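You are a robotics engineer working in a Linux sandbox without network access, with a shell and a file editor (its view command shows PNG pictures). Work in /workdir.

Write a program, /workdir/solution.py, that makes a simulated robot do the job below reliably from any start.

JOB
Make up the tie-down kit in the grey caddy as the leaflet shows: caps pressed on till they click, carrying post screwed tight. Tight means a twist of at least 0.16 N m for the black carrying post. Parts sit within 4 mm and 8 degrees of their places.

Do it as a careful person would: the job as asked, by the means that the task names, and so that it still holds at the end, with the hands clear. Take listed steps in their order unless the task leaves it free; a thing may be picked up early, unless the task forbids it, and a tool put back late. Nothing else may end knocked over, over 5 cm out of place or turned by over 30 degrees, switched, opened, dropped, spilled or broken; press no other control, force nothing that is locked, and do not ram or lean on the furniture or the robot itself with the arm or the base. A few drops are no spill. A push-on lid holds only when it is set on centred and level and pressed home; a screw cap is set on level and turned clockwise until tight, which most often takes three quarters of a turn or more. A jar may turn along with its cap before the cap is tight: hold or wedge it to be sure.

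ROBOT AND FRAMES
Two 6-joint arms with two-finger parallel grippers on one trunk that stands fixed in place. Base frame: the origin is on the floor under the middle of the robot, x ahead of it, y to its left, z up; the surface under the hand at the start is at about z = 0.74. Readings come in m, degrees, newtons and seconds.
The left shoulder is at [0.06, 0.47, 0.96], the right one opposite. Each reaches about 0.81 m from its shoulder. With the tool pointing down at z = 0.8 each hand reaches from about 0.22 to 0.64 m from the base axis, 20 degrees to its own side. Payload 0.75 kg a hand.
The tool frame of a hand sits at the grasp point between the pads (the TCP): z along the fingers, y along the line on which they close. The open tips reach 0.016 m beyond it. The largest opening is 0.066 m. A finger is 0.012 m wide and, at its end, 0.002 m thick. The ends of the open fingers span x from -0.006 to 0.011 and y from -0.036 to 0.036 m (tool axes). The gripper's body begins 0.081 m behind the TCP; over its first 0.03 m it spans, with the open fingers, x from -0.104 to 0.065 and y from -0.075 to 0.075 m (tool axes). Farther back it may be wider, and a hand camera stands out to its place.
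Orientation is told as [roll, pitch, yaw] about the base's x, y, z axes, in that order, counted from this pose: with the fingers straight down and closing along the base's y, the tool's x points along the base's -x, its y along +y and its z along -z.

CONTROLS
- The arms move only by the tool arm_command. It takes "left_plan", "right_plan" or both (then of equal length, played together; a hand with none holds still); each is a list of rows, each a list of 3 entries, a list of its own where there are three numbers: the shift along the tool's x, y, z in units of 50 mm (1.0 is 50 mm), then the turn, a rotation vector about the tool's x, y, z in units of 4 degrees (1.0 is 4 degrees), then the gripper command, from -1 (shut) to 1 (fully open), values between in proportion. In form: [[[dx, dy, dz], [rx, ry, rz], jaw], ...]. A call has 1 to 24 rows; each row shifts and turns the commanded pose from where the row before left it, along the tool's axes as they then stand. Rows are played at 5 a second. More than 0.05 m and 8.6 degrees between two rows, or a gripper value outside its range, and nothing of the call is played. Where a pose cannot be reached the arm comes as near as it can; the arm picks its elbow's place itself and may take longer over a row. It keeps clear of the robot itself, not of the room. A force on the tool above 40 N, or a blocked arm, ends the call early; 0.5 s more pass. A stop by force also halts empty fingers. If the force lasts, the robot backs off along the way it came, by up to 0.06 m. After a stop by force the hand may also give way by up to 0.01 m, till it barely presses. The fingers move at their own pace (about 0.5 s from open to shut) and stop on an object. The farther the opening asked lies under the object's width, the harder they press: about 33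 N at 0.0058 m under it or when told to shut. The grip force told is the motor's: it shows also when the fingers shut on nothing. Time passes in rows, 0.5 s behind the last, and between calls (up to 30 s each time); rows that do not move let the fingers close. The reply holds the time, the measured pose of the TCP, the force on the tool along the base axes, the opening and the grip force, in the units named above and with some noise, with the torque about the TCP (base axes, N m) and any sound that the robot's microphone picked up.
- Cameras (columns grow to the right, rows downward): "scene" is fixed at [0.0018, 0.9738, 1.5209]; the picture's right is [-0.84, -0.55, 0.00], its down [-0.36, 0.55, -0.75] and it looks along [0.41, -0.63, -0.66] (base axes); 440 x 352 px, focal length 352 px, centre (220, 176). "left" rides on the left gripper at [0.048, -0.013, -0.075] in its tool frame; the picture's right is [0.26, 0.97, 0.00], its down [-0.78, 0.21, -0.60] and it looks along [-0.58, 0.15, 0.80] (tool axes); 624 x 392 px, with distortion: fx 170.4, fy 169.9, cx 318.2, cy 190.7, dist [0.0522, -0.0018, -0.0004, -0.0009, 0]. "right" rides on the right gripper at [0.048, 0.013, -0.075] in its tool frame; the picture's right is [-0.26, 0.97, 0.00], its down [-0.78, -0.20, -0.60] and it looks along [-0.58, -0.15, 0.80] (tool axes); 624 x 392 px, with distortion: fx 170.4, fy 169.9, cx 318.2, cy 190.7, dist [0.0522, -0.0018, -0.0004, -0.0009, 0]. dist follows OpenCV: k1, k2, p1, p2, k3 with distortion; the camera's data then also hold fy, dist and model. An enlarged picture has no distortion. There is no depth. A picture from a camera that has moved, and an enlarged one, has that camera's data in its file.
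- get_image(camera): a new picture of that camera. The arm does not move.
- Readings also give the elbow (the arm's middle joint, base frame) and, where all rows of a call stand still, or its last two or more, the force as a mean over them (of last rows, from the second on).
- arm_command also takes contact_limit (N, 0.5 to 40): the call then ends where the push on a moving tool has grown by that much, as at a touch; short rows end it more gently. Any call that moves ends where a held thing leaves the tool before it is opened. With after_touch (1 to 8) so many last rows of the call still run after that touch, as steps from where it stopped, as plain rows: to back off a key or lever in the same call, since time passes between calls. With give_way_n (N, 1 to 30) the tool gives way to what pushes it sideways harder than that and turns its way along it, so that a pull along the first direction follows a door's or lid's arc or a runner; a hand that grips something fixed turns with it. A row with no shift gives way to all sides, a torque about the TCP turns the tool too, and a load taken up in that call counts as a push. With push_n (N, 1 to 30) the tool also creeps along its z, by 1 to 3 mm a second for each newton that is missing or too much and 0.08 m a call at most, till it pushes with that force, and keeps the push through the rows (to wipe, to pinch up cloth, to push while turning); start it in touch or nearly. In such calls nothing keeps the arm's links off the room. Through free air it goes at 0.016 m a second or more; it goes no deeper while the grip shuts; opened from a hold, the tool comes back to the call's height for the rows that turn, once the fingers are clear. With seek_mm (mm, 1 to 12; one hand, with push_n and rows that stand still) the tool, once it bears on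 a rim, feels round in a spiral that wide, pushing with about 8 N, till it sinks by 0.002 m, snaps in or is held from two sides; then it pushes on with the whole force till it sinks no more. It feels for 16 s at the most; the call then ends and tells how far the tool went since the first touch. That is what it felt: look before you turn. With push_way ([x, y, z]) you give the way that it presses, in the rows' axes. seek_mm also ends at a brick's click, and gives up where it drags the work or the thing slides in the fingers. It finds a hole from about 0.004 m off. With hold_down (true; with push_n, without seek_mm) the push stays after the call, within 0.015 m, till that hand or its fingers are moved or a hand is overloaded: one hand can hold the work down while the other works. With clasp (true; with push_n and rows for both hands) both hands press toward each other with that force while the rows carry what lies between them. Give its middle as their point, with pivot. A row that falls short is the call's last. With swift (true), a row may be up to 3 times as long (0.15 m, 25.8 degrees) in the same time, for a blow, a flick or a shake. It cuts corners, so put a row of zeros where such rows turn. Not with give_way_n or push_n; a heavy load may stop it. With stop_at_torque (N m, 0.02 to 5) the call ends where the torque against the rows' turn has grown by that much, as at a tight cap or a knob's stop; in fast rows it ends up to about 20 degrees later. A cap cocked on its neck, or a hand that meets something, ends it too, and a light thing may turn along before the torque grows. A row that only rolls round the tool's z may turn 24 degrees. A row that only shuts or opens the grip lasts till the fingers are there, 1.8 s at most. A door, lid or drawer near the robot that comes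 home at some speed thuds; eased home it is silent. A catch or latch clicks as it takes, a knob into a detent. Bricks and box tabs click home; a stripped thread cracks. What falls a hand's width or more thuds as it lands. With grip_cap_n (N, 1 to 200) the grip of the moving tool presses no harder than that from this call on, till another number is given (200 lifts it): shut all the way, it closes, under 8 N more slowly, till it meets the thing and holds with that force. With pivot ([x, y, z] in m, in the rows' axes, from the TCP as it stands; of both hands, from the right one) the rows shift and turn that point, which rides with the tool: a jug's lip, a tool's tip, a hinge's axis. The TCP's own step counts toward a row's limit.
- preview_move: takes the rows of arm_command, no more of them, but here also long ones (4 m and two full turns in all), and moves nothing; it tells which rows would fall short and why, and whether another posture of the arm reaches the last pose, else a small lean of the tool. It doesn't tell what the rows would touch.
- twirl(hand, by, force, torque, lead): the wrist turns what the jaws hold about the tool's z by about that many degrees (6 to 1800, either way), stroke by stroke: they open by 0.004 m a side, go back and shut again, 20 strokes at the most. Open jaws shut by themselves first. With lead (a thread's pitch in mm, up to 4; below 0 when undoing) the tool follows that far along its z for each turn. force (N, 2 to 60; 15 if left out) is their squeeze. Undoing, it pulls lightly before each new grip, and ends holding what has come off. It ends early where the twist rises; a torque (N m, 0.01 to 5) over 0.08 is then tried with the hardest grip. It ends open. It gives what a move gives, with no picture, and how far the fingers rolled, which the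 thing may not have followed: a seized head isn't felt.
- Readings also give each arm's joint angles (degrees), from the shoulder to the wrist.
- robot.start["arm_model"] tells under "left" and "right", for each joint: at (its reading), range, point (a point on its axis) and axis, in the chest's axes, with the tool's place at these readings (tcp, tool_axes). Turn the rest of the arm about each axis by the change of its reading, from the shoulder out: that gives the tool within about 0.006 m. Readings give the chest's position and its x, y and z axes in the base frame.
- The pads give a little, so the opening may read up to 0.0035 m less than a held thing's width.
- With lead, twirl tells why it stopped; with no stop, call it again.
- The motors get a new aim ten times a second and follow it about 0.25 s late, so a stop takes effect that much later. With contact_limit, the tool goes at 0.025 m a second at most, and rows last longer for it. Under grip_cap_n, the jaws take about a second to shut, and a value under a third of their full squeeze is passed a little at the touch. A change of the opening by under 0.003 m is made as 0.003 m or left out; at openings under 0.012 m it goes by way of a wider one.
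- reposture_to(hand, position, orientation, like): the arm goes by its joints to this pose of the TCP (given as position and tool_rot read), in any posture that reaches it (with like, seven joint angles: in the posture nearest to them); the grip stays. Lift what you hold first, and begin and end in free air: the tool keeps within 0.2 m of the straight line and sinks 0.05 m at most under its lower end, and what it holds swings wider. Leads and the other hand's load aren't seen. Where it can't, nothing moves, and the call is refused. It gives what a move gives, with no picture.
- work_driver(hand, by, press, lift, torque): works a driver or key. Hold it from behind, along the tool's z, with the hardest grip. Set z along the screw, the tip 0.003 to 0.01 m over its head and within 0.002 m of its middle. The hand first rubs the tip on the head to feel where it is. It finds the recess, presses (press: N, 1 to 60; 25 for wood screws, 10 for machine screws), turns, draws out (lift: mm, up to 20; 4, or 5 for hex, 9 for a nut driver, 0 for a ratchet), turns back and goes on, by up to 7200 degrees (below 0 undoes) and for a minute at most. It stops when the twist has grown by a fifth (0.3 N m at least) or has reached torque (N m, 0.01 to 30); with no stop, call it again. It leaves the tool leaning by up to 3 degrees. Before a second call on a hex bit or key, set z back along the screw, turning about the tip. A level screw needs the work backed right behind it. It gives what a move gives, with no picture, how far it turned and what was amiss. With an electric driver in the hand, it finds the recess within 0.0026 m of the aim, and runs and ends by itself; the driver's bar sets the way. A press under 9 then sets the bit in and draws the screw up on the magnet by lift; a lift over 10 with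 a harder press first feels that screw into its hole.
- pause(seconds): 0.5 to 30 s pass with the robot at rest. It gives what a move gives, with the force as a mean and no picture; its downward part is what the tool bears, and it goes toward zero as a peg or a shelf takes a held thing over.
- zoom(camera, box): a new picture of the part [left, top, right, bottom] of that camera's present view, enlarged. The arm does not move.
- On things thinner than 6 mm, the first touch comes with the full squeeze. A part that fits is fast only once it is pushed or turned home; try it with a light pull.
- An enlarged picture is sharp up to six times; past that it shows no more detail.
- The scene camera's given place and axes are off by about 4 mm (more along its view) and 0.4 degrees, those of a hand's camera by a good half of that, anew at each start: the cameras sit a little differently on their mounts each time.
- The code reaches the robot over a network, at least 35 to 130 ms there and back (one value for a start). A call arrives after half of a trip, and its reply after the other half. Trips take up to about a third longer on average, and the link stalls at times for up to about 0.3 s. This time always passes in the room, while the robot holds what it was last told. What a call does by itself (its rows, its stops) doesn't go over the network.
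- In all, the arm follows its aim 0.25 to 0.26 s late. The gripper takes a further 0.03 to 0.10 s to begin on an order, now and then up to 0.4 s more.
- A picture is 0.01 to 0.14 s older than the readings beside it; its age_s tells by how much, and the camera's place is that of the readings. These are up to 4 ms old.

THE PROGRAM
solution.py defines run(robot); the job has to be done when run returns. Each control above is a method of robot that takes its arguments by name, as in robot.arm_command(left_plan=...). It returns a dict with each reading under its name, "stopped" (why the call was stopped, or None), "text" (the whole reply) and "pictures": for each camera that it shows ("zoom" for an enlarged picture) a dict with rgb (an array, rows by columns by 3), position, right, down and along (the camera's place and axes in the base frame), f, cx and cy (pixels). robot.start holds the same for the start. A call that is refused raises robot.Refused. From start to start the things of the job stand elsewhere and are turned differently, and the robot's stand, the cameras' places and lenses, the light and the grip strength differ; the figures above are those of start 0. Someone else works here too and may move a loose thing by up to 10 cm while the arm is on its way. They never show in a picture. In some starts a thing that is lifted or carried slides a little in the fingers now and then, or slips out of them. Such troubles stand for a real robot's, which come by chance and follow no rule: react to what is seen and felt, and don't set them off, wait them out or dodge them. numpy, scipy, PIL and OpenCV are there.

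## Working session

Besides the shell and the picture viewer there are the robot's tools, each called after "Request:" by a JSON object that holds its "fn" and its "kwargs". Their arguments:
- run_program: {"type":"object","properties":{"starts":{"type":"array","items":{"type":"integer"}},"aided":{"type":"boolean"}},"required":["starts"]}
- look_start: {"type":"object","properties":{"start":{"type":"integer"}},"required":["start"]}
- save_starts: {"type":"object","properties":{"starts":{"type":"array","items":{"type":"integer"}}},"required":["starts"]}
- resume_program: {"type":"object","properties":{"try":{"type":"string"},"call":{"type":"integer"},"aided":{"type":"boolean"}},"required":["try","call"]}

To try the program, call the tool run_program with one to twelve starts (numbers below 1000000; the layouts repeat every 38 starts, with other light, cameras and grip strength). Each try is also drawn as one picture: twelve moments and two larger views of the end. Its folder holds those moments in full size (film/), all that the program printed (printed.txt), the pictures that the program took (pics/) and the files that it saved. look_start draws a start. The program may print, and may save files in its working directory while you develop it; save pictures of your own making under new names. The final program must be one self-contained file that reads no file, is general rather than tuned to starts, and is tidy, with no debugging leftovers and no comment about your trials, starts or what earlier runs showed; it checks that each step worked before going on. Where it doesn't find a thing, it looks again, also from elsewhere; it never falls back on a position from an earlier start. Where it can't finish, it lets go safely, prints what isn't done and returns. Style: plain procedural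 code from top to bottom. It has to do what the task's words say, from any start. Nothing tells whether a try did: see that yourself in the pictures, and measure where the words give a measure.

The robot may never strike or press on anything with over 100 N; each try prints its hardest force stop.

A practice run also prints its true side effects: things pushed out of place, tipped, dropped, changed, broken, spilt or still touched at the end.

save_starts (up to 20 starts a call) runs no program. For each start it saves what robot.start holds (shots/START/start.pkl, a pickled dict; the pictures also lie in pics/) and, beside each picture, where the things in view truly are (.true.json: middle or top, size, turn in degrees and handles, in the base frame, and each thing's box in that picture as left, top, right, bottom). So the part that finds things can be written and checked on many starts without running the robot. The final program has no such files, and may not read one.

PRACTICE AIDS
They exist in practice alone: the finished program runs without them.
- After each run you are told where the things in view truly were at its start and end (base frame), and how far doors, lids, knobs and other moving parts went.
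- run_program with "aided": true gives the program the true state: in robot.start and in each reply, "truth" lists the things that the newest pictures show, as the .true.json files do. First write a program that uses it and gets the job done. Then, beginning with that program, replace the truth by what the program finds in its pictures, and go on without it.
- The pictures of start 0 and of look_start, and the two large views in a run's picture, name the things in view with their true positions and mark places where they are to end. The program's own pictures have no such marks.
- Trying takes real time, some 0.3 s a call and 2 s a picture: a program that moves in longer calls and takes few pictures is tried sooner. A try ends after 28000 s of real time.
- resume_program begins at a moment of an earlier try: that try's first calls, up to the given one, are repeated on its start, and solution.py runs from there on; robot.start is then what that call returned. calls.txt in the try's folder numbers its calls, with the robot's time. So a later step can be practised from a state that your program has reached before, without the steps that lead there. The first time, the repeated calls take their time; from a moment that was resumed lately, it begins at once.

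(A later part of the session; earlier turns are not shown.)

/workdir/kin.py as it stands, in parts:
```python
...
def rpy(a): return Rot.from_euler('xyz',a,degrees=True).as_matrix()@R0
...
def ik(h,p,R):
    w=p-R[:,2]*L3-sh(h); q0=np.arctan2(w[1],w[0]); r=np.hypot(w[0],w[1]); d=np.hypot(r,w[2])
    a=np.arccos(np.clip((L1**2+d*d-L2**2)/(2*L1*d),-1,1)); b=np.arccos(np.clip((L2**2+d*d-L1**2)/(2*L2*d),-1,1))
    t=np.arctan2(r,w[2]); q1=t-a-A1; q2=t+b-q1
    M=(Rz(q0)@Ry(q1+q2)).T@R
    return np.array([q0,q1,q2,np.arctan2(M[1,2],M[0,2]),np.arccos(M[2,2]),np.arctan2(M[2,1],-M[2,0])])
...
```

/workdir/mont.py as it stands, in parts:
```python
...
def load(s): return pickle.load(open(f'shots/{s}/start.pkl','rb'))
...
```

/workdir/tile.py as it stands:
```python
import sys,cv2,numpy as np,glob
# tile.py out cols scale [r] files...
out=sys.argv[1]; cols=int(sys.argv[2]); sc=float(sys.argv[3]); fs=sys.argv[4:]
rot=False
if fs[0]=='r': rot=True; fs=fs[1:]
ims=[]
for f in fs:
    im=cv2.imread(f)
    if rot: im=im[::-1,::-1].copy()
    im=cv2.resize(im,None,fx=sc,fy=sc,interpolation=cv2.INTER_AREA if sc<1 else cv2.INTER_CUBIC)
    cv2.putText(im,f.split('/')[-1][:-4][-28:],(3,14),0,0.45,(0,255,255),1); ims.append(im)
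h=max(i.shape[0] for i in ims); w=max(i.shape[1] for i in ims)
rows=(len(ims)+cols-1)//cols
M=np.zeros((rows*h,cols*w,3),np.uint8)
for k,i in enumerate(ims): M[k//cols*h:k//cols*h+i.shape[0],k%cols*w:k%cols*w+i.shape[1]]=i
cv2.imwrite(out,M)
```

```bash
cd /workdir; cat src/30_vision.py; cat dev.py kin.py exlib.py
```

```text
# ---------------------------------------------------------------- fitting a shape to a picture

def pixels(pic, X):
    """Where points given in the camera's frame show in the picture."""
    return X[..., :2] / np.maximum(X[..., 2:], 0.002) * pic["f"] + [pic["cx"] - 0.5, pic["cy"] - 0.5]


def sample(image, u):
    """The image's values at an array of places."""
    places = u.reshape(-1, u.shape[-2], 2).astype(np.float32)
    values = cv2.remap(image, places[..., 0], places[..., 1], cv2.INTER_LINEAR, borderMode=cv2.BORDER_REPLICATE)
    return values.reshape(u.shape[:-1] + image.shape[2:])


def tone(kind, rgb):
    """A number for each colour that is higher on a thing of this kind than around it, by about 1."""
    r, g, b = np.moveaxis(np.log(rgb + 12), -1, 0)
    if kind in ("caddy", "buckle"):
        return (r + g + b) * 2.0
    if kind in ("hook", "cap"):
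        return (r - g) * 2.5
    if kind == "blue":
        return (b - r) * 3.0
    if kind == "yellow":
        return (r - b) * 2.0
    return -g * 2.5


def paint(pic, mask, solids, T):
    """Adds the shadow that solids at the pose T (camera frame) throw in the picture to a mask."""
    for solid in solids:
        X = apply(T, solid)
        if X[:, 2].max() > 0.01:
            hull = cv2.convexHull(np.clip(pixels(pic, X), -8000, 8000).astype(np.float32))
            cv2.fillConvexPoly(mask, np.round(hull * 8).astype(np.int32), 1, shift=3)
    return mask


def grown(mask, by):
    return cv2.dilate(mask, cv2.getStructuringElement(cv2.MORPH_ELLIPSE, (2 * by + 1, 2 * by + 1)))


def outline(pic, solids, T, step):
    """Points on the outline of the solids as the camera sees them, and their outward normals."""
    points, normals, hulls = [], [], []
    for solid in solids:
        X = apply(T, solid)
        u = pixels(pic, X)
        a = cv2.convexHull(u.astype(np.float32), returnPoints=False)[:, 0]
        b = np.roll(a, -1)
        length = norm(u[b] - u[a], axis=1) + 1e-9
        n = (u[b] - u[a])[:, ::-1] * [1, -1] / length[:, None]
        hulls.append((n, (n * u[a]).sum(1)))
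        run = np.r_[0, np.cumsum(length)]
        at = np.arange(step / 2, min(run[-1], 4000), step)
        e = np.searchsorted(run, at) - 1
        t = (at - run[e]) / length[e]
        t = t * X[a[e], 2] / (t * X[a[e], 2] + (1 - t) * X[b[e], 2])
        points.append(solid[a[e]] + (solid[b[e]] - solid[a[e]]) * t[:, None])
        normals.append(n[e])
    points, normals = np.vstack(points), np.vstack(normals)
    beside = pixels(pic, apply(T, points)) + 1.5 * normals
    free = np.all([(beside @ n.T - c).max(1) > 0 for n, c in hulls], 0)
    return points[free], normals[free]


def edges(pic, shape, T, cover):
    """The edge points of a shape that are in plain view: model points, pixels and normals."""
    if isinstance(shape, tuple):
        points, ways = shape
        u = pixels(pic, apply(T, points))
        n = (pixels(pic, apply(T, points + ways * 1e-4)) - u)[:, ::-1] * [-1, 1]
        n /= norm(n, axis=1)[:, None] + 1e-12
    else:
        points, n = outline(pic, shape, T, 3.0)
        u = pixels(pic, apply(T, points))
    rows, columns = cover.shape
    ok = (u > 3).all(1) & (u < [columns - 4, rows - 4]).all(1) & (apply(T, points)[:, 2] > 0.02)
    ok[ok] = cover[tuple(np.round(u[ok, ::-1]).astype(int).T)] == 0
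    return points[ok], u[ok], n[ok]


def edge_peaks(pic, kind, u, n, reach):
    """Along each normal, the offsets that were tried and how much each looks like this kind's edge."""
    s = np.arange(-reach - 2, reach + 2.01, 0.5)
    colour = sample(pic["smooth"], u[:, None] + n[:, None] * s[:, None])
    slope = norm(colour[:, 2:] - colour[:, :-2], axis=2)
    before, here, after = slope[:, 2:-4], slope[:, 3:-3], slope[:, 4:-2]
    level = tone(kind, colour)
    contrast = np.clip(level[:, 1:-7] - level[:, 7:-1], 0, 1)
    peak = (here >= before) & (here > after) & (contrast > 0.2)
    between = 0.25 * (after - before) / np.maximum(2 * here - before - after, 1e-6)
    return s[4:-4] + np.clip(between, -0.25, 0.25), contrast * peak * np.minimum(here / 12, 1)


def fit(pic, kind, T, cover, sigma, reaches=(6, 4, 2.5, 2), frame=np.eye(4), shape=None):
    """Refines a pose (camera frame) on the picture's edges.

    sigma says how far the pose may stray, along and about the axes of frame (model frame).
    Returns the pose, the share of the visible edge that was found, and the information matrix.
    """
    shape = shape or MARKS.get(kind) or SOLIDS[kind]
    start, bias = T, 0.0
    prior = np.zeros((7, 7))
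    prior[:6, :6] = adjoint(inv(frame)) / sigma[:, None]
    prior[6, 6] = 1 / 0.3
    for reach in reaches:
        points, u, n = edges(pic, shape, T, cover)
        if len(points) < 15:
            return T, 0.0, np.zeros((6, 6))
        s, strength = edge_peaks(pic, kind, u, n, reach)
        pull = 0.3 * min(1, np.sqrt(150 / len(points))) * 2 / max(reach, 2) / 0.3
        for width in reach * np.array([0.7, 0.5, 0.35, 0.3]):
            X = apply(T, points)
            miss = s - ((pixels(pic, X) - u) * n).sum(1)[:, None] - bias
            share = strength * np.exp(-0.5 * (miss / width) ** 2)
            weight = share.sum(1) / (share.sum(1) + 0.25) * strength.max(1)
            error = (share * miss).sum(1) / (share.sum(1) + 1e-9)
            g = np.c_[n, -(n * X[:, :2]).sum(1) / X[:, 2]] * (pic["f"] / X[:, 2:]) @ T[:3, :3]
            J = np.c_[g, np.cross(points, g), np.ones(len(g))]
            info = J.T @ (J * (weight * pull ** 2)[:, None])
            strayed = np.r_[offset(start, T), bias]
            d = np.linalg.solve(info + prior.T @ prior, J.T @ (error * weight) * pull ** 2 - prior.T @ prior @ strayed)
            T, bias = T @ nudge(d[:6]), bias + d[6]
    found = np.minimum(1, 2 * (strength * (np.abs(miss) < 1)).max(1)).mean()
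    return T, found, info[:6, :6]


def scan(pic, kind, poses, cover, reach, shape=None):
    """Slides each pose's edges over the picture; returns the best pose, turned about the camera to its place."""
    shape = shape or MARKS.get(kind) or SOLIDS[kind]
    level = cv2.GaussianBlur(tone(kind, pic["smooth"]), (0, 0), 1.5)
    slopes = np.dstack(np.gradient(level)[::-1]) * (cover == 0)[..., None]
    slopes = cv2.copyMakeBorder(slopes.astype(np.float32), 1, 1, 1, 1, cv2.BORDER_CONSTANT)
    steps = np.arange(-reach, reach + 0.1, 1.5)
    moves = np.stack(np.meshgrid(steps, steps), -1).reshape(-1, 2)
    best, best_score = poses[0], -np.inf
    for T in poses:
        points, u, n = edges(pic, shape, T, cover)
        if len(u) < 15:
            continue
        u, n = u[::len(u) // 200 + 1], n[::len(u) // 200 + 1]
        scores = np.clip(-(sample(slopes, u + 1 + moves[:, None]) * n).sum(2), -0.1, 0.15).sum(1) / (len(u) + 10)
        if scores.max() > best_score:
            best_score = scores.max()
            here, there = rays(pic, u.mean(0)), rays(pic, u.mean(0) + moves[scores.argmax()])
            best = nudge(np.r_[0, 0, 0, np.cross(here, there) / norm(here) / norm(there)]) @ T
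    return best


def rays(pic, u):
    """The lines of sight through pixels, in the camera's frame."""
    xy = (u + 0.5 - [pic["cx"], pic["cy"]]) / pic["f"]
    return np.concatenate([xy, np.ones(xy.shape[:-1] + (1,))], -1)

import glob,pickle,os
for _f in sorted(glob.glob('/workdir/src/*.py')): exec(compile(open(_f).read(),_f,'exec'))
np.set_printoptions(precision=2,suppress=True,linewidth=200)
def campose(p):
    R=np.stack([p['right'],p['down'],p['along']],1); u,_,v=np.linalg.svd(R); T=shift(*p['position']); T[:3,:3]=u@v; return T
def toolpose(r,h):
    T=shift(*r[h+'_position']); T[:3,:3]=Rotation.from_euler('xyz',r[h+'_tool_rot'],degrees=True).as_matrix()@DOWN[:3,:3]; return T
def undist(p,z=1.3):
    if 'dist' in p:
        K=np.array([[p['f'],0,p['cx']-.5],[0,p['fy'],p['cy']-.5],[0,0,1]]); K2=np.array([[p['f']*z,0,311.5],[0,p['f']*z,190*z-.5],[0,0,1]])
        p=dict(p,f=p['f']*z,cx=312,cy=190*z,rgb=cv2.remap(p['rgb'],*cv2.initUndistortRectifyMap(K,p['dist'],None,K2,(624,388),cv2.CV_32FC1),cv2.INTER_CUBIC)); del p['dist'],p['fy']
    p['smooth']=cv2.GaussianBlur(p['rgb'].astype(np.float32),(0,0),.7); return p
def draw(p,us,cols=((0,255,255),(0,0,255),(255,0,0),(0,255,0)),sc=1,txt=None):
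    im=cv2.resize(p['rgb'][...,::-1],None,fx=sc,fy=sc,interpolation=cv2.INTER_CUBIC)
    for u,c in zip(us,list(cols)*20):
        for q in u:
            if np.abs(q).max()<5000: cv2.circle(im,tuple(np.round(((q+.5)*sc-.5)*8).astype(int)),5 if sc<1.5 else 8,c,-1,cv2.LINE_AA,3)
    if txt: cv2.putText(im,txt,(3,14),0,.45,(0,0,0),3); cv2.putText(im,txt,(3,14),0,.45,(0,255,255),1)
    return im
def tile(ims,cols=3,out='/workdir/v/a.png',sc=1):
    h=max(i.shape[0] for i in ims); w=max(i.shape[1] for i in ims); M=np.zeros(((len(ims)+cols-1)//cols*h,cols*w,3),np.uint8)
    for k,i in enumerate(ims): M[k//cols*h:k//cols*h+i.shape[0],k%cols*w:k%cols*w+i.shape[1]]=i
    cv2.imwrite(out,cv2.resize(M,None,fx=sc,fy=sc,interpolation=cv2.INTER_AREA))
import numpy as np
from scipy.spatial.transform import Rotation as Rot
R0=np.diag([-1.,1,-1])
def rpy(a): return Rot.from_euler('xyz',a,degrees=True).as_matrix()@R0
def Rz(a): c,s=np.cos(a),np.sin(a); return np.array([[c,-s,0],[s,c,0],[0,0,1]])
def Ry(a): c,s=np.cos(a),np.sin(a); return np.array([[c,0,s],[0,1,0],[-s,0,c]])
L1=np.hypot(.3,.05955); A1=np.arctan2(.05955,.3); L2=.3; L3=.1997
def sh(h): return np.array([.06,.47 if h=='left' else -.47,.96])
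def fk(h,q):
    R=Rz(q[0]); p=sh(h)+R@Ry(q[1]+A1)@[0,0,L1]; R=R@Ry(q[1]+q[2]); p=p+R@[0,0,L2]
    R=R@Rz(q[3])@Ry(q[4])@Rz(q[5]); return p+R@[0,0,L3],R
def ik(h,p,R):
    w=p-R[:,2]*L3-sh(h); q0=np.arctan2(w[1],w[0]); r=np.hypot(w[0],w[1]); d=np.hypot(r,w[2])
    a=np.arccos(np.clip((L1**2+d*d-L2**2)/(2*L1*d),-1,1)); b=np.arccos(np.clip((L2**2+d*d-L1**2)/(2*L2*d),-1,1))
    t=np.arctan2(r,w[2]); q1=t-a-A1; q2=t+b-q1
    M=(Rz(q0)@Ry(q1+q2)).T@R
    return np.array([q0,q1,q2,np.arctan2(M[1,2],M[0,2]),np.arccos(M[2,2]),np.arctan2(M[2,1],-M[2,0])])
def qread(h,a):
    a=np.radians(a); s=-1 if h=='left' else 1
    return np.array([s*a[0],a[1],a[3],s*a[4],a[5],s*a[6]])
import numpy as np, cv2, pickle
from scipy.spatial.transform import Rotation as Rot
R0=np.diag([-1.,1,-1])
def rpy(a): return Rot.from_euler('xyz',a,degrees=True).as_matrix()@R0
def proj(p,X):
    d=np.asarray(X)-p['position']; z=d@p['along']; x=d@p['right']/z; y=d@p['down']/z
    if 'dist' in p:
        r2=x*x+y*y; k=1+p['dist'][0]*r2+p['dist'][1]*r2*r2; x=x*k;y=y*k
    return np.stack([p['cx']+p['f']*x,p['cy']+p['f']*y],-1)
class Ex:
    def __init__(s,robot):
        s.robot=robot; s.r=robot.start; s.log=[]
        s.cmd={h:(np.array(s.r[h+'_position']),rpy(s.r[h+'_tool_rot'])) for h in ('left','right')}
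    def go(s,h,pos,rot,jaw=1,step=0.035,**kw):
        p,R=s.cmd[h]; R1=rpy(rot)
        rv=Rot.from_matrix(R.T@R1).as_rotvec(degrees=True); d=np.array(pos)-p
        n=int(max(np.linalg.norm(d)/step,np.linalg.norm(rv)/8))+1
        rows=[]
        for i in range(n):
            rows.append([list(R.T@d/n/0.05),list(rv/n/4),jaw]); R=R@Rot.from_rotvec(rv/n,degrees=True).as_matrix()
        for i in range(0,n,24):
            r=s.robot.arm_command(**{h+'_plan':rows[i:i+24]},**kw)
        s.r=r; s.cmd[h]=(np.array(pos,float),R1)
        print('goal',np.round(pos,3),rot,np.round((r[h+'_position']-np.array(pos))*1000,1),np.round(np.array(r[h+'_tool_rot'])-rot,1),r[h+'_force'],r['stopped'])
        return r
    def shot(s,h,tag,box=None):
        r=s.robot.get_image(camera=h) if box is None else s.robot.zoom(camera=h,box=[int(b) for b in box])
        p=r['pictures'][h if box is None else 'zoom']
        s.log.append(dict(tag=tag,h=h,p=p,r={k:v for k,v in s.r.items() if k not in('pictures','text')},keys=list(r)))
        return p
    def at(s,h,tag,X,z):
        p=s.shot(h,tag+'_w')
        u=proj(p,X); H,W=p['rgb'].shape[:2]; w=W/z/2; hh=H/z/2
        u=np.clip(u,[w,hh],[W-w,H-hh])
        return s.shot(h,tag,[u[0]-w,u[1]-hh,u[0]+w,u[1]+hh])
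    def save(s): pickle.dump(s.log,open('log.pkl','wb'))
```

```bash
cd /workdir; ls start0/pics shots/0 shots/0/pics runs/007_start0 runs/009_start0 e7 e8 e9 v | head -250
```

```text
e7:
above.png
above_w.png
buckle0.png
buckle0_w.png
buckle1.png
buckle1_w.png
buckle2.png
buckle2_w.png
caddy0.png
caddy0_w.png
caddy1.png
caddy1_w.png
caddy2.png
caddy2_w.png
caddy3.png
caddy3_w.png
caddy4.png
caddy4_w.png
caddy5.png
caddy5_w.png
caddy6.png
caddy6_w.png
caddy7.png
caddy7_w.png
coil0.png
coil0_w.png
coil1.png
coil1_w.png
coil2.png
coil2_w.png
guard0.png
guard0_w.png
guard1.png
guard1_w.png
guard2.png
guard2_w.png
hook0.png
hook0_w.png
hook1.png
hook1_w.png
hook2.png
hook2_w.png
post0.png
post0_w.png
post1.png
post1_w.png
post2.png
post2_w.png

e8:
grip0.png
grip0_w.png
grip1.png
grip1_w.png
grip2.png
grip2_w.png
grip3.png
grip3_w.png
grip4.png
grip4_w.png
grip5.png
grip5_w.png
gs0.png
gs0_w.png
gs1.png
gs1_w.png
gs2.png
gs2_w.png
gs3.png
gs3_w.png
gs4.png
gs4_w.png
gs5.png
gs5_w.png
own0.png
own1.png
own2.png
own3.png
own4.png
own5.png

e9:
cap0.png
cap0_w.png
cap1.png
cap1_w.png
cap2.png
cap2_w.png
cap3.png
cap3_w.png
finleft0.png
finleft1.png
finleft2.png
finleft3.png
finleft4.png
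finleft5.png
finright0.png
finright1.png
finright2.png
finright3.png
finright4.png
finright5.png
guard0.png
guard0_w.png
guard1.png
guard1_w.png
guard2.png
guard2_w.png
guard3.png
guard3_w.png
leaf.png
leaf2.png
leaf_w.png
left0.png
left1.png
left10.png
left11.png
left12.png
left13.png
left14.png
left15.png
left16.png
left17.png
left18.png
left19.png
left2.png
left20.png
left21.png
left3.png
left4.png
left5.png
left6.png
left7.png
left8.png
left9.png
post0.png
post0_w.png
post1.png
post1_w.png
post2.png
post2_w.png
post3.png
post3_w.png
right0.png
right1.png
right2.png
right3.png
right4.png
right5.png
right6.png
right7.png
right8.png
right9.png
zleft0.png
zleft10.png
zleft15.png
zleft20.png
zleft5.png
zright0.png
zright5.png

runs/007_start0:
calls.txt
film
film.png
log.pkl
pics
printed.txt
solution.py

runs/009_start0:
calls.txt
film
film.png
log.pkl
pics
printed.txt
solution.py

shots/0:
pics
start.pkl

shots/0/pics:
000_left.json
000_left.png
000_left.true.json
000_right.json
000_right.png
000_right.true.json
000_scene.json
000_scene.png
000_scene.true.json

start0/pics:
000_left.json
000_left.png
000_right.json
000_right.png
000_scene.json
000_scene.png

v:
a.png
b.png
m0.png
m1.png
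```

View /workdir/start0/pics/000_scene.png

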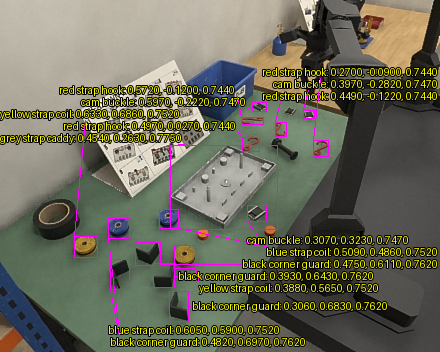

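```bash
cd /workdir; python3 tile.py v/a.png 2 1.3 e9/leaf.png e9/leaf2.png; python3 tile.py v/b.png 3 0.8 e7/buckle0.png e7/buckle1.png e7/buckle2.png e9/post0.png e9/post2.png e9/cap1.png e9/guard1.png e7/hook1.png e7/coil1.png e9/left3.png e9/zleft0.png e7/caddy2_w.png
```

```text
(no output)
```

View /workdir/v/a.png

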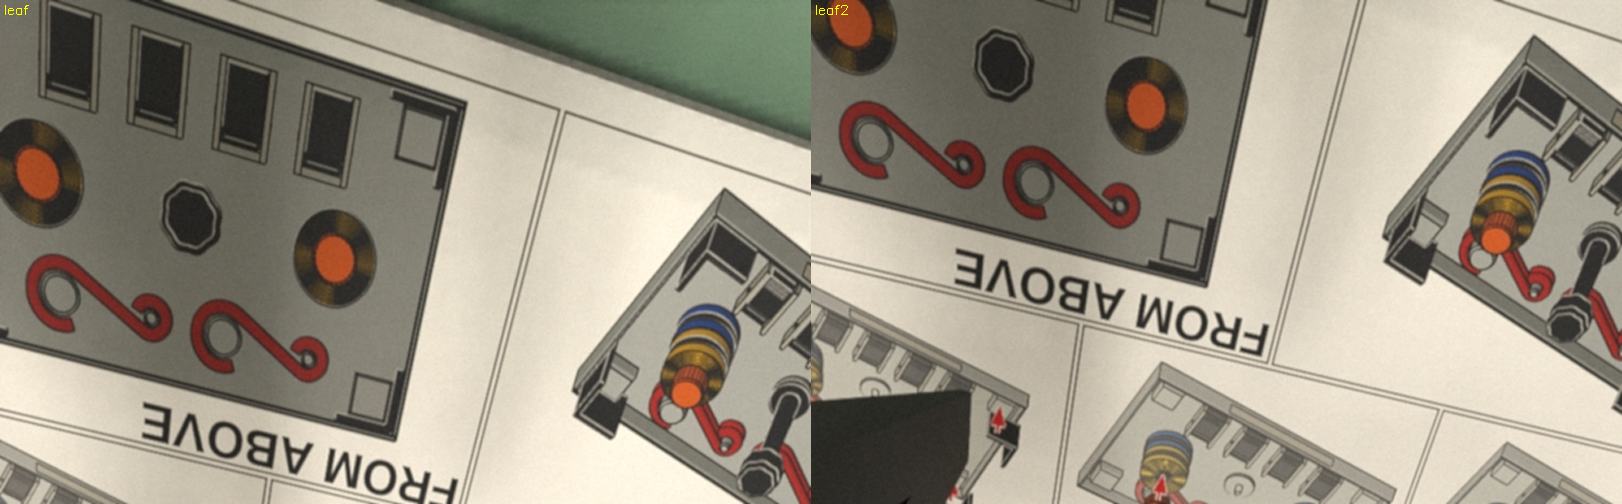

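View /workdir/v/b.png

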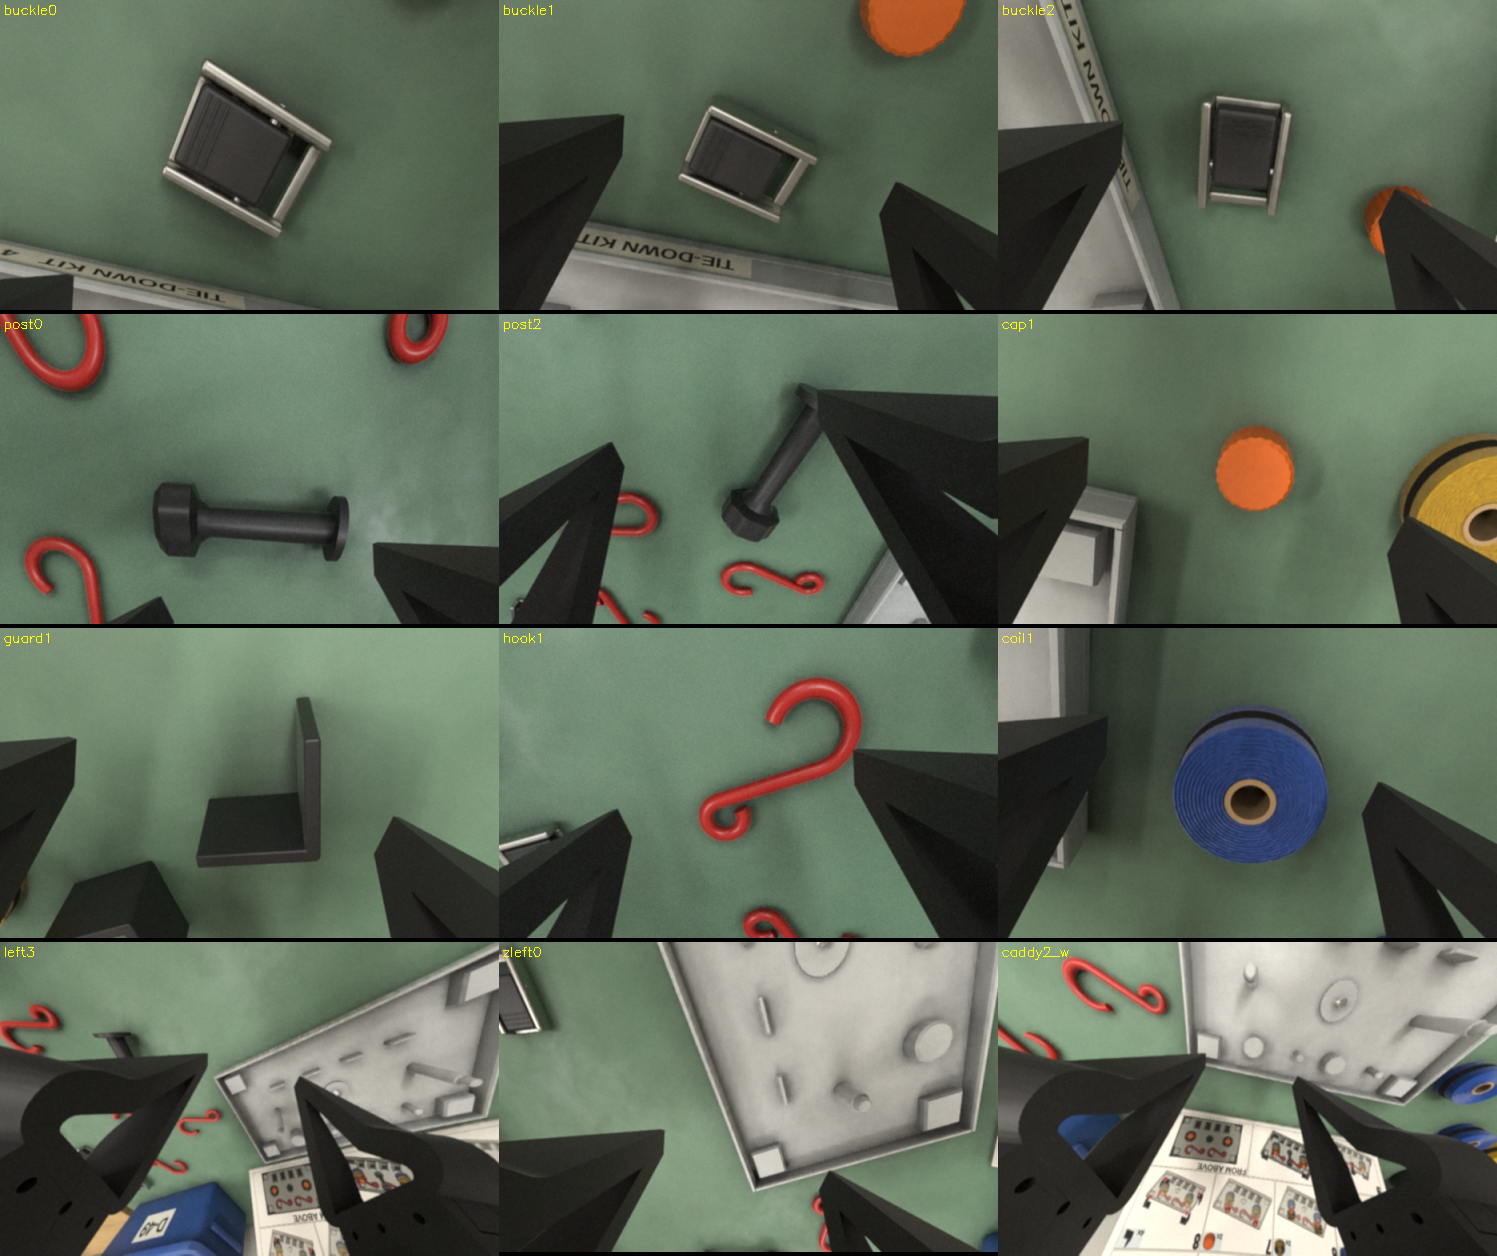

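```bash
cd /workdir; df -h . | tail -1; du -sh runs/*; ls runs/009_start0/pics | head -8; head -12 runs/009_start0/calls.txt | cut -c1-200; python3 - <<'E'
import pickle,numpy as np
for n in (0,1,2,7,21,33):
    s=pickle.load(open(f'shots/{n}/start.pkl','rb'))
    print(n,s['chest position'],s['chest axes'],s['left_position'],s['left_tool_rot'],s['left_joint angles'],s['right_position'])
print(s.keys()); print({k:(v if k!='rgb' else v.shape) for k,v in s['pictures']['left'].items()})
print(s['text'][:1500])
fr=pickle.load(open('runs/008_start0/fr.pkl','rb')); print(type(fr),len(fr)); print(fr[0])
E
cat runs/008_start0/solution.py | tail -45
```

```text
/dev/vda        252G  1.9G   80G   3% /
972K	runs/002_start1
6.0M	runs/004_start0
9.1M	runs/005_start0
9.0M	runs/006_start0
55M	runs/007_start0
38M	runs/008_start0
87M	runs/009_start0
45M	runs/009_start27
000_left.json
000_left.png
000_right.json
000_right.png
000_scene.json
000_scene.png
004_left.json
004_left.png
1 2.0 s arm_command
2 5.0 s arm_command
3 5.1 s get_image
4 5.2 s zoom
5 5.3 s zoom
6 7.5 s arm_command
7 8.8 s arm_command
8 8.9 s get_image
9 9.0 s zoom
10 10.0 s arm_command
11 10.1 s get_image
12 10.2 s zoom
0 [0.0001, -0.0001, 0.9599] [[1.0, -0.0002, 0.0], [0.0002, 1.0, 0.0], [0.0, 0.0, 1.0]] [0.2612, 0.1276, 1.0876] [0.5, 0.3, -0.1] [59.6, 8.2, 0.0, 74.4, 0.0, 98.0, 59.5] [0.263, -0.1226, 1.0719]
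1 [-0.0, -0.0002, 0.96] [[1.0, -0.0002, 0.0], [0.0002, 1.0, 0.0], [0.0, 0.0, 1.0]] [0.353, 0.2245, 1.0212] [0.5, 0.5, -0.1] [40.0, 5.2, 0.0, 91.0, 0.0, 84.6, 39.8] [0.3385, -0.1034, 1.0042]
2 [0.0001, -0.0001, 0.96] [[1.0, -0.0002, 0.0], [0.0002, 1.0, 0.0], [0.0, 0.0, 1.0]] [0.3539, 0.224, 1.0466] [0.5, 0.5, 0.0] [40.0, 5.0, 0.0, 86.4, 0.0, 89.3, 39.9] [0.3246, -0.1423, 1.0428]
7 [0.0001, -0.0001, 0.96] [[1.0, -0.0002, 0.0], [0.0002, 1.0, 0.0], [0.0, 0.0, 1.0]] [0.3693, 0.1961, 1.0365] [0.4, 0.5, -0.1] [41.5, 11.0, 0.0, 80.3, 0.1, 89.4, 41.4] [0.2755, -0.0899, 1.0582]
21 [-0.0002, 0.0001, 0.9601] [[1.0, -0.0002, 0.0], [0.0002, 1.0, 0.0], [0.0, 0.0, 1.0]] [0.3851, 0.6272, 0.942] [-0.7, 1.8, 0.0] [-25.7, 5.7, 0.0, 106.0, -0.1, 70.3, -25.8] [0.4225, -0.3593, 1.0612]
33 [0.0001, 0.0001, 0.9601] [[1.0, 0.0, 0.0], [0.0, 1.0, 0.0], [0.0, 0.0, 1.0]] [0.3667, 0.2008, 1.0025] [0.4, 0.5, -0.1] [41.3, 10.5, 0.0, 87.5, 0.0, 82.6, 41.1] [0.2838, -0.0563, 1.0703]
dict_keys(['stopped', 'text', 't', 'left_position', 'left_tool_rot', 'left_force', 'left_ft_torque', 'left_finger_gap', 'left_gripper_force', 'left_joint angles', 'left_elbow', 'right_position', 'right_tool_rot', 'right_force', 'right_ft_torque', 'right_finger_gap', 'right_gripper_force', 'right_joint angles', 'right_elbow', 'chest position', 'chest axes', 'pictures', 'arm_model'])
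{'position': array([0.3194, 0.1881, 1.0775]), 'right': array([-0.2544,  0.967 ,  0.0078]), 'down': array([0.7807, 0.2006, 0.5919]), 'along': array([ 0.5708,  0.1567, -0.806 ]), 'f': 170.4, 'cx': 318.2, 'cy': 190.7, 'fy': 169.9, 'dist': array([ 0.0522, -0.0018, -0.0004, -0.0009,  0.    ]), 'model': 'radial', 'age_s': 0.046, 'rgb': (392, 624, 3)}
t: 0.0
left_position: [0.3667, 0.2008, 1.0025]
left_tool_rot: [0.4, 0.5, -0.1]
left_force: [0.0, 0.6, 0.0]
left_ft_torque: [-0.01, 0.02, -0.01]
left_finger_gap: 0.0659
left_gripper_force: 0.0
left_joint angles: [41.3, 10.5, 0.0, 87.5, 0.0, 82.6, 41.1]
left_elbow: [0.145, 0.3951, 1.2441]
right_position: [0.2838, -0.0563, 1.0703]
right_tool_rot: [-0.5, 0.5, 0.2]
right_force: [0.5, -0.1, 0.0]
right_ft_torque: [0.0, 0.03, -0.02]
right_finger_gap: 0.0659
right_gripper_force: 0.1
right_joint angles: [61.5, 24.7, 0.0, 53.4, 0.2, 102.7, 61.3]
right_elbow: [0.1461, -0.312, 1.2079]
chest position: [0.0001, 0.0001, 0.9601]
chest axes: [[1.0, 0.0, 0.0], [0.0, 1.0, 0.0], [0.0, 0.0, 1.0]]
<class 'list'> 234
(array([0.45, 0.26, 0.87]), [0, 0, 0], {'t': 34.0, 'left_position': [0.4455, 0.2583, 0.8742], 'left_tool_rot': [-0.3, 0.4, 0.1], 'left_force': [-3.5, 1.3, 0.9], 'left_ft_torque': [0.11, 0.13, -0.04], 'left_finger_gap': 0.066, 'left_gripper_force': 0.1, 'left_joint angles': [28.6, 23.5, 0.0, 93.9, 0.5, 63.0, 28.3], 'left_elbow': [0.2131, 0.387, 1.2119], "left joints allow a turn about the tool's z of": [200.0, -140.0]})
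        s.r=r; s.cmd[h]=(np.array(pos,float),R1)
        print('goal',np.round(pos,3),rot,np.round((r[h+'_position']-np.array(pos))*1000,1),np.round(np.array(r[h+'_tool_rot'])-rot,1),r[h+'_force'],r['stopped'])
        return r
    def shot(s,h,tag,box=None):
        r=s.robot.get_image(camera=h) if box is None else s.robot.zoom(camera=h,box=[int(b) for b in box])
        p=r['pictures'][h if box is None else 'zoom']
        s.log.append(dict(tag=tag,h=h,p=p,r={k:v for k,v in s.r.items() if k not in('pictures','text')},keys=list(r)))
        return p
    def at(s,h,tag,X,z):
        p=s.shot(h,tag+'_w')
        u=proj(p,X); H,W=p['rgb'].shape[:2]; w=W/z/2; hh=H/z/2
        u=np.clip(u,[w,hh],[W-w,H-hh])
        return s.shot(h,tag,[u[0]-w,u[1]-hh,u[0]+w,u[1]+hh])
    def save(s): pickle.dump(s.log,open('log.pkl','wb'))
def run(robot):
    import io,contextlib
    e=Ex(robot); D=[]
    with contextlib.redirect_stdout(io.StringIO()):
        # gripper views
        e.go('left',[0.36,0.13,0.97],[0,0,-90])
        for i,(yaw,jaw) in enumerate([(0,1),(90,1),(180,1),(90,-1),(90,0),(0,-1)]):
            e.go('right',[0.36,-0.13,0.92],[0,0,yaw],jaw=jaw)
            e.go('right',[0.36,-0.13,0.92],[0,0,yaw],jaw=jaw)
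            if i==0: e.go('left',[0.36,0.05,0.98],[0,-55,-90])
            e.shot('left',f'grip{i}_w'); e.at('left',f'grip{i}',[0.36,-0.13,0.98],1.6)
            e.at('scene',f'gs{i}',[0.36,-0.13,0.98],5)
            e.shot('right',f'own{i}')
        e.go('left',[0.36,0.2,0.98],[0,0,0])
        e.go('right',[0.3,-0.35,1.0],[0,0,0])
        def step(p,rot,**kw):
            r=e.go('left',p,rot,**kw); D.append((np.array(p),rot,{k:v for k,v in r.items() if k.startswith('left') or k=='t'}))
        for base in ([0.45,0.26,0.87],[0.5,0.1,0.87]):
            p=np.array(base); step(p,[0,0,0])
            for ax in (2,0,1):
                for sgn,n in ((1,8),(-1,12),(1,6)):
                    for k in range(n):
                        p=p.copy(); p[ax]+=sgn*(0.003 if ax==2 else 0.0015); step(p,[0,0,0])
            step(p,[0,0,0]); step(p,[0,0,0])
            rot=np.zeros(3)
            for ax in (0,1,2):
                for sgn,n in ((1,4),(-1,6),(1,2)):
                    for k in range(n):
                        rot=rot.copy(); rot[ax]+=sgn*0.7; step(p,rot)
    pickle.dump(D,open('fr.pkl','wb'))
    e.save()
```

```bash
cd /workdir; python3 - <<'E'
import pickle,numpy as np
from kin import *
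np.set_printoptions(precision=2,suppress=True,linewidth=200)
fr=pickle.load(open('runs/008_start0/fr.pkl','rb'))
for p,rot,r in fr[:82]:
    qc=ik('left',p,rpy(rot)); qm=ik('left',np.array(r['left_position']),rpy(r['left_tool_rot']))
    print(r['t'],np.degrees(qc)[:3],np.degrees(qm)[:3],np.degrees(qm-qc),r['left_force'])
E
```

```text
34.0 [-28.3   24.21  93.5 ] [-28.57  23.44  93.87] [-0.27 -0.77  0.38 -0.51  0.6  -0.13] [-3.5, 1.3, 0.9]
34.8 [-28.3   23.95  93.29] [-28.41  23.59  93.7 ] [-0.11 -0.36  0.41 -0.51  0.16  0.02] [-4.8, 2.4, 0.9]
35.6 [-28.3   23.69  93.07] [-28.44  23.61  93.45] [-0.14 -0.09  0.38 -0.46 -0.17 -0.03] [-4.0, 1.3, -0.7]
36.4 [-28.3   23.44  92.85] [-28.4   23.63  92.96] [-0.1   0.19  0.11 -0.56 -0.01  0.05] [-3.8, 2.2, -0.4]
37.1 [-28.3   23.19  92.62] [-28.42  23.63  92.96] [-0.12  0.44  0.34 -0.52 -0.13  0.01] [-3.5, 2.1, -0.9]
37.9 [-28.3   22.94  92.39] [-28.39  23.57  92.9 ] [-0.09  0.62  0.51 -0.53 -0.26  0.04] [-2.5, 0.6, -1.9]
38.7 [-28.3   22.7   92.15] [-28.37  23.63  92.41] [-0.07  0.93  0.26 -0.53 -0.09  0.06] [-2.6, 1.4, -1.8]
39.6 [-28.3   22.47  91.9 ] [-28.39  23.63  92.03] [-0.09  1.17  0.13 -0.54  0.03  0.04] [-2.0, 0.3, -2.5]
40.4 [-28.3   22.23  91.65] [-28.39  23.57  91.84] [-0.09  1.34  0.19 -0.49 -0.07  0.02] [-1.3, 0.5, -2.7]
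41.2 [-28.3   22.47  91.9 ] [-28.38  23.58  91.78] [-0.08  1.12 -0.13 -0.49  0.47  0.03] [1.6, 0.1, 0.3]
42.0 [-28.3   22.7   92.15] [-28.3   23.5   91.89] [ 0.    0.79 -0.26 -0.57  0.43  0.14] [2.8, -1.0, 0.0]
42.8 [-28.3   22.94  92.39] [-28.31  23.52  91.98] [-0.01  0.57 -0.4  -0.56  0.35  0.13] [1.7, -0.7, 1.1]
43.5 [-28.3   23.19  92.62] [-28.3   23.52  92.25] [-0.    0.33 -0.37 -0.56  0.34  0.14] [2.1, -2.2, 0.8]
44.3 [-28.3   23.44  92.85] [-28.29  23.54  92.3 ] [ 0.01  0.1  -0.55 -0.55  0.52  0.15] [1.7, -1.2, 1.4]
45.1 [-28.3   23.69  93.07] [-28.28  23.53  92.67] [ 0.02 -0.16 -0.4  -0.6   0.5   0.18] [0.8, -0.7, 0.5]
45.9 [-28.3   23.95  93.29] [-28.3   23.57  92.97] [-0.   -0.38 -0.32 -0.59  0.41  0.16] [1.6, -0.5, 1.2]
46.7 [-28.3   24.21  93.5 ] [-28.26  23.63  93.24] [ 0.04 -0.58 -0.26 -0.59  0.33  0.11] [0.1, -0.9, 1.6]
47.5 [-28.3   24.48  93.7 ] [-28.26  23.84  93.6 ] [ 0.04 -0.64 -0.1  -0.59  0.23  0.12] [0.4, -0.2, 2.8]
48.3 [-28.3   24.75  93.9 ] [-28.3   24.23  93.49] [ 0.   -0.52 -0.41 -0.54  0.55  0.06] [0.5, -0.3, 1.8]
49.0 [-28.3   25.02  94.09] [-28.29  24.35  93.72] [ 0.01 -0.67 -0.37 -0.59  0.53  0.1 ] [0.6, -0.7, 1.9]
49.8 [-28.3   25.3   94.28] [-28.29  24.68  93.91] [ 0.01 -0.62 -0.37 -0.59  0.48  0.1 ] [2.1, -0.3, 2.4]
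50.6 [-28.3   25.02  94.09] [-28.29  24.68  93.97] [ 0.01 -0.34 -0.12 -0.6  -0.05  0.1 ] [-0.4, 0.7, 0.5]
51.4 [-28.3   24.75  93.9 ] [-28.28  24.67  94.03] [ 0.02 -0.08  0.13 -0.56 -0.2   0.08] [-1.4, 0.3, -1.1]
52.2 [-28.3   24.48  93.7 ] [-28.29  24.67  94.02] [ 0.01  0.19  0.31 -0.57 -0.21  0.08] [-1.6, 0.5, -0.7]
53.0 [-28.3   24.21  93.5 ] [-28.26  24.71  93.86] [ 0.04  0.5   0.36 -0.53 -0.2   0.09] [-2.3, 1.4, -0.9]
53.8 [-28.3   23.95  93.29] [-28.31  24.7   93.86] [-0.    0.75  0.58 -0.55 -0.22  0.05] [-2.5, 0.9, -2.4]
54.6 [-28.3   23.69  93.07] [-28.28  24.71  93.5 ] [ 0.02  1.01  0.43 -0.55 -0.12  0.08] [-1.1, 0.9, -1.3]
55.4 [-28.21  23.92  92.7 ] [-28.29  24.64  93.24] [-0.09  0.72  0.54 -0.54 -0.16 -0.03] [-2.0, 0.4, -2.1]
56.2 [-28.12  24.14  92.33] [-28.23  24.66  92.67] [-0.11  0.52  0.34 -0.63 -0.03  0.07] [-3.5, 1.7, -0.7]
57.1 [-28.03  24.37  91.95] [-28.13  24.61  92.33] [-0.1   0.25  0.38 -0.62 -0.02  0.08] [-3.2, 1.1, -1.5]
57.9 [-27.94  24.59  91.58] [-28.04  24.64  91.86] [-0.1   0.05  0.28 -0.56 -0.03  0.04] [-2.7, 1.6, -0.7]
58.6 [-27.85  24.82  91.2 ] [-27.98  24.64  91.6 ] [-0.13 -0.18  0.4  -0.6  -0.06  0.03] [-5.0, 2.5, -1.3]
59.5 [-27.76  25.04  90.82] [-27.82  24.66  91.21] [-0.06 -0.38  0.39 -0.6  -0.06  0.1 ] [-4.9, 2.3, -0.9]
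60.4 [-27.67  25.27  90.44] [-27.77  24.73  90.8 ] [-0.1  -0.54  0.35 -0.64 -0.    0.08] [-5.2, 1.9, -0.7]
61.1 [-27.58  25.5   90.06] [-27.62  25.    90.52] [-0.04 -0.5   0.46 -0.64 -0.15  0.14] [-5.5, 2.8, -0.1]
61.9 [-27.67  25.27  90.44] [-27.61  25.01  90.48] [ 0.06 -0.26  0.04 -0.64  0.03  0.23] [-2.3, 1.7, -0.4]
62.7 [-27.76  25.04  90.82] [-27.65  25.03  90.49] [ 0.11 -0.02 -0.33 -0.54  0.2   0.25] [1.5, -0.5, 1.2]
63.5 [-27.85  24.82  91.2 ] [-27.67  25.01  90.78] [ 0.18  0.19 -0.42 -0.55  0.31  0.31] [1.7, -1.2, 0.8]
64.3 [-27.94  24.59  91.58] [-27.66  25.04  91.  ] [ 0.27  0.45 -0.58 -0.6   0.52  0.44] [2.5, -1.3, 0.5]
65.0 [-28.03  24.37  91.95] [-27.82  25.09  91.51] [ 0.2   0.73 -0.44 -0.57  0.46  0.35] [3.0, -0.9, 1.7]
65.8 [-28.12  24.14  92.33] [-27.9   25.    91.85] [ 0.22  0.86 -0.48 -0.62  0.46  0.39] [4.7, -2.6, -0.4]
66.6 [-28.21  23.92  92.7 ] [-27.98  25.03  92.16] [ 0.22  1.11 -0.54 -0.63  0.49  0.41] [4.3, -2.0, -0.5]
67.4 [-28.3   23.69  93.07] [-28.06  25.01  92.63] [ 0.24  1.32 -0.44 -0.64  0.41  0.43] [4.9, -2.0, -0.9]
68.2 [-28.39  23.47  93.44] [-28.2   25.    92.93] [ 0.19  1.53 -0.51 -0.65  0.48  0.39] [5.6, -2.8, -0.9]
69.0 [-28.49  23.25  93.8 ] [-28.26  25.02  93.29] [ 0.23  1.77 -0.51 -0.61  0.38  0.42] [6.2, -3.3, -1.5]
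69.8 [-28.58  23.03  94.17] [-28.36  24.91  93.76] [ 0.22  1.88 -0.41 -0.57  0.3   0.39] [6.2, -2.9, -0.7]
70.6 [-28.67  22.81  94.53] [-28.38  24.58  94.16] [ 0.29  1.78 -0.37 -0.57  0.37  0.47] [5.7, -2.4, -1.9]
71.3 [-28.58  23.03  94.17] [-28.35  24.53  94.22] [ 0.23  1.5   0.05 -0.67  0.17  0.45] [1.6, -1.2, -1.9]
72.1 [-28.49  23.25  93.8 ] [-28.37  24.48  94.26] [ 0.11  1.23  0.45 -0.61 -0.05  0.31] [-0.2, 0.2, -2.2]
72.9 [-28.39  23.47  93.44] [-28.38  24.48  93.9 ] [ 0.02  1.01  0.47 -0.55 -0.15  0.17] [-1.2, 1.3, -1.7]
73.7 [-28.3   23.69  93.07] [-28.36  24.46  93.6 ] [-0.06  0.76  0.53 -0.64 -0.23  0.14] [-1.8, 1.4, -1.7]
74.5 [-28.21  23.92  92.7 ] [-28.35  24.45  93.18] [-0.14  0.53  0.48 -0.63 -0.17  0.04] [-2.6, 1.5, -1.9]
75.4 [-28.12  24.14  92.33] [-28.3   24.47  92.75] [-0.18  0.33  0.42 -0.58 -0.01 -0.02] [-3.3, 1.7, -1.3]
76.2 [-27.95  24.02  92.53] [-28.18  24.5   92.7 ] [-0.23  0.48  0.17 -0.57  0.1  -0.07] [-0.4, -0.5, -0.9]
77.0 [-27.78  23.9   92.72] [-27.91  24.47  92.7 ] [-0.14  0.57 -0.02 -0.67  0.15  0.06] [1.6, -1.4, -0.1]
77.8 [-27.61  23.78  92.92] [-27.77  24.47  92.71] [-0.17  0.68 -0.21 -0.67  0.23  0.03] [0.9, -1.1, -0.6]
78.6 [-27.43  23.67  93.11] [-27.54  24.48  92.7 ] [-0.1   0.82 -0.41 -0.66  0.3   0.1 ] [2.9, -2.2, 0.9]
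79.3 [-27.26  23.55  93.3 ] [-27.38  24.43  92.94] [-0.12  0.88 -0.36 -0.61  0.32  0.05] [3.5, -2.9, 0.0]
80.1 [-27.09  23.43  93.5 ] [-27.23  24.43  93.19] [-0.14  0.99 -0.3  -0.62  0.38  0.04] [3.1, -3.1, 0.8]
81.0 [-26.91  23.32  93.68] [-27.04  24.4   93.19] [-0.13  1.08 -0.49 -0.61  0.48  0.05] [4.8, -2.5, 0.0]
81.8 [-26.74  23.21  93.87] [-26.9   24.36  93.56] [-0.16  1.16 -0.32 -0.66  0.32  0.04] [4.3, -3.4, -0.9]
82.6 [-26.91  23.32  93.68] [-26.89  24.36  93.57] [ 0.02  1.04 -0.12 -0.66  0.24  0.23] [1.9, -1.7, 0.5]
83.4 [-27.09  23.43  93.5 ] [-26.89  24.35  93.56] [ 0.2   0.91  0.07 -0.66  0.18  0.4 ] [1.4, -1.6, 0.3]
84.2 [-27.26  23.55  93.3 ] [-27.01  24.4   93.45] [ 0.25  0.85  0.15 -0.66  0.16  0.45] [1.0, -0.3, -0.8]
85.0 [-27.43  23.67  93.11] [-27.07  24.35  93.49] [ 0.36  0.69  0.38 -0.61  0.01  0.55] [0.0, 0.5, -1.5]
85.8 [-27.61  23.78  92.92] [-27.31  24.31  93.49] [ 0.3   0.53  0.57 -0.62 -0.03  0.48] [-1.6, 1.3, -1.1]
86.5 [-27.78  23.9   92.72] [-27.63  24.36  93.17] [ 0.14  0.46  0.44 -0.62 -0.06  0.33] [-2.6, 1.8, -1.0]
87.3 [-27.95  24.02  92.53] [-27.72  24.34  92.85] [ 0.22  0.32  0.33 -0.62 -0.03  0.4 ] [-3.2, 1.7, -0.2]
88.1 [-28.12  24.14  92.33] [-27.92  24.34  92.8 ] [ 0.2   0.2   0.47 -0.62 -0.05  0.38] [-3.3, 2.1, -0.4]
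88.9 [-28.29  24.26  92.13] [-27.95  24.3   92.66] [ 0.33  0.04  0.53 -0.61 -0.18  0.51] [-3.6, 1.3, -1.1]
89.7 [-28.46  24.38  91.93] [-28.13  24.28  92.55] [ 0.32 -0.1   0.62 -0.66 -0.26  0.52] [-3.4, 1.5, -0.2]
90.5 [-28.63  24.5   91.72] [-28.39  24.34  92.17] [ 0.24 -0.16  0.45 -0.61 -0.12  0.41] [-4.1, 2.8, -0.3]
91.2 [-28.79  24.63  91.52] [-28.51  24.36  91.94] [ 0.28 -0.26  0.42 -0.65 -0.13  0.47] [-3.5, 2.5, -0.3]
92.0 [-28.63  24.5   91.72] [-28.55  24.34  91.89] [ 0.07 -0.16  0.17 -0.65  0.02  0.26] [-3.4, 2.2, -0.4]
92.8 [-28.46  24.38  91.93] [-28.55  24.36  91.87] [-0.09 -0.03 -0.06 -0.65  0.11  0.1 ] [-1.9, 0.1, 0.7]
93.6 [-28.29  24.26  92.13] [-28.44  24.36  91.86] [-0.16  0.1  -0.27 -0.65  0.2   0.03] [0.0, -0.9, 0.7]
94.4 [-28.12  24.14  92.33] [-28.27  24.38  91.9 ] [-0.15  0.24 -0.43 -0.65  0.22  0.03] [1.5, -1.5, 1.1]
95.2 [-27.95  24.02  92.53] [-28.08  24.34  92.16] [-0.13  0.32 -0.36 -0.66  0.29  0.06] [3.0, -0.6, 1.0]
95.9 [-27.78  23.9   92.72] [-27.91  24.34  92.42] [-0.13  0.44 -0.3  -0.66  0.34  0.06] [2.4, -2.6, 1.1]
96.7 [-27.78  23.9   92.72] [-27.9   24.34  92.44] [-0.12  0.44 -0.28 -0.66  0.32 -0.03] [3.1, -1.2, 0.5]
97.5 [-27.78  23.9   92.72] [-27.89  24.33  92.49] [-0.11  0.43 -0.24 -0.66  0.29 -0.02] [1.7, -1.4, 0.7]
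98.3 [-28.05  24.1   92.4 ] [-27.89  24.37  92.45] [ 0.17  0.28  0.05 -1.   -0.13  0.61] [1.9, -1.4, 0.5]
```

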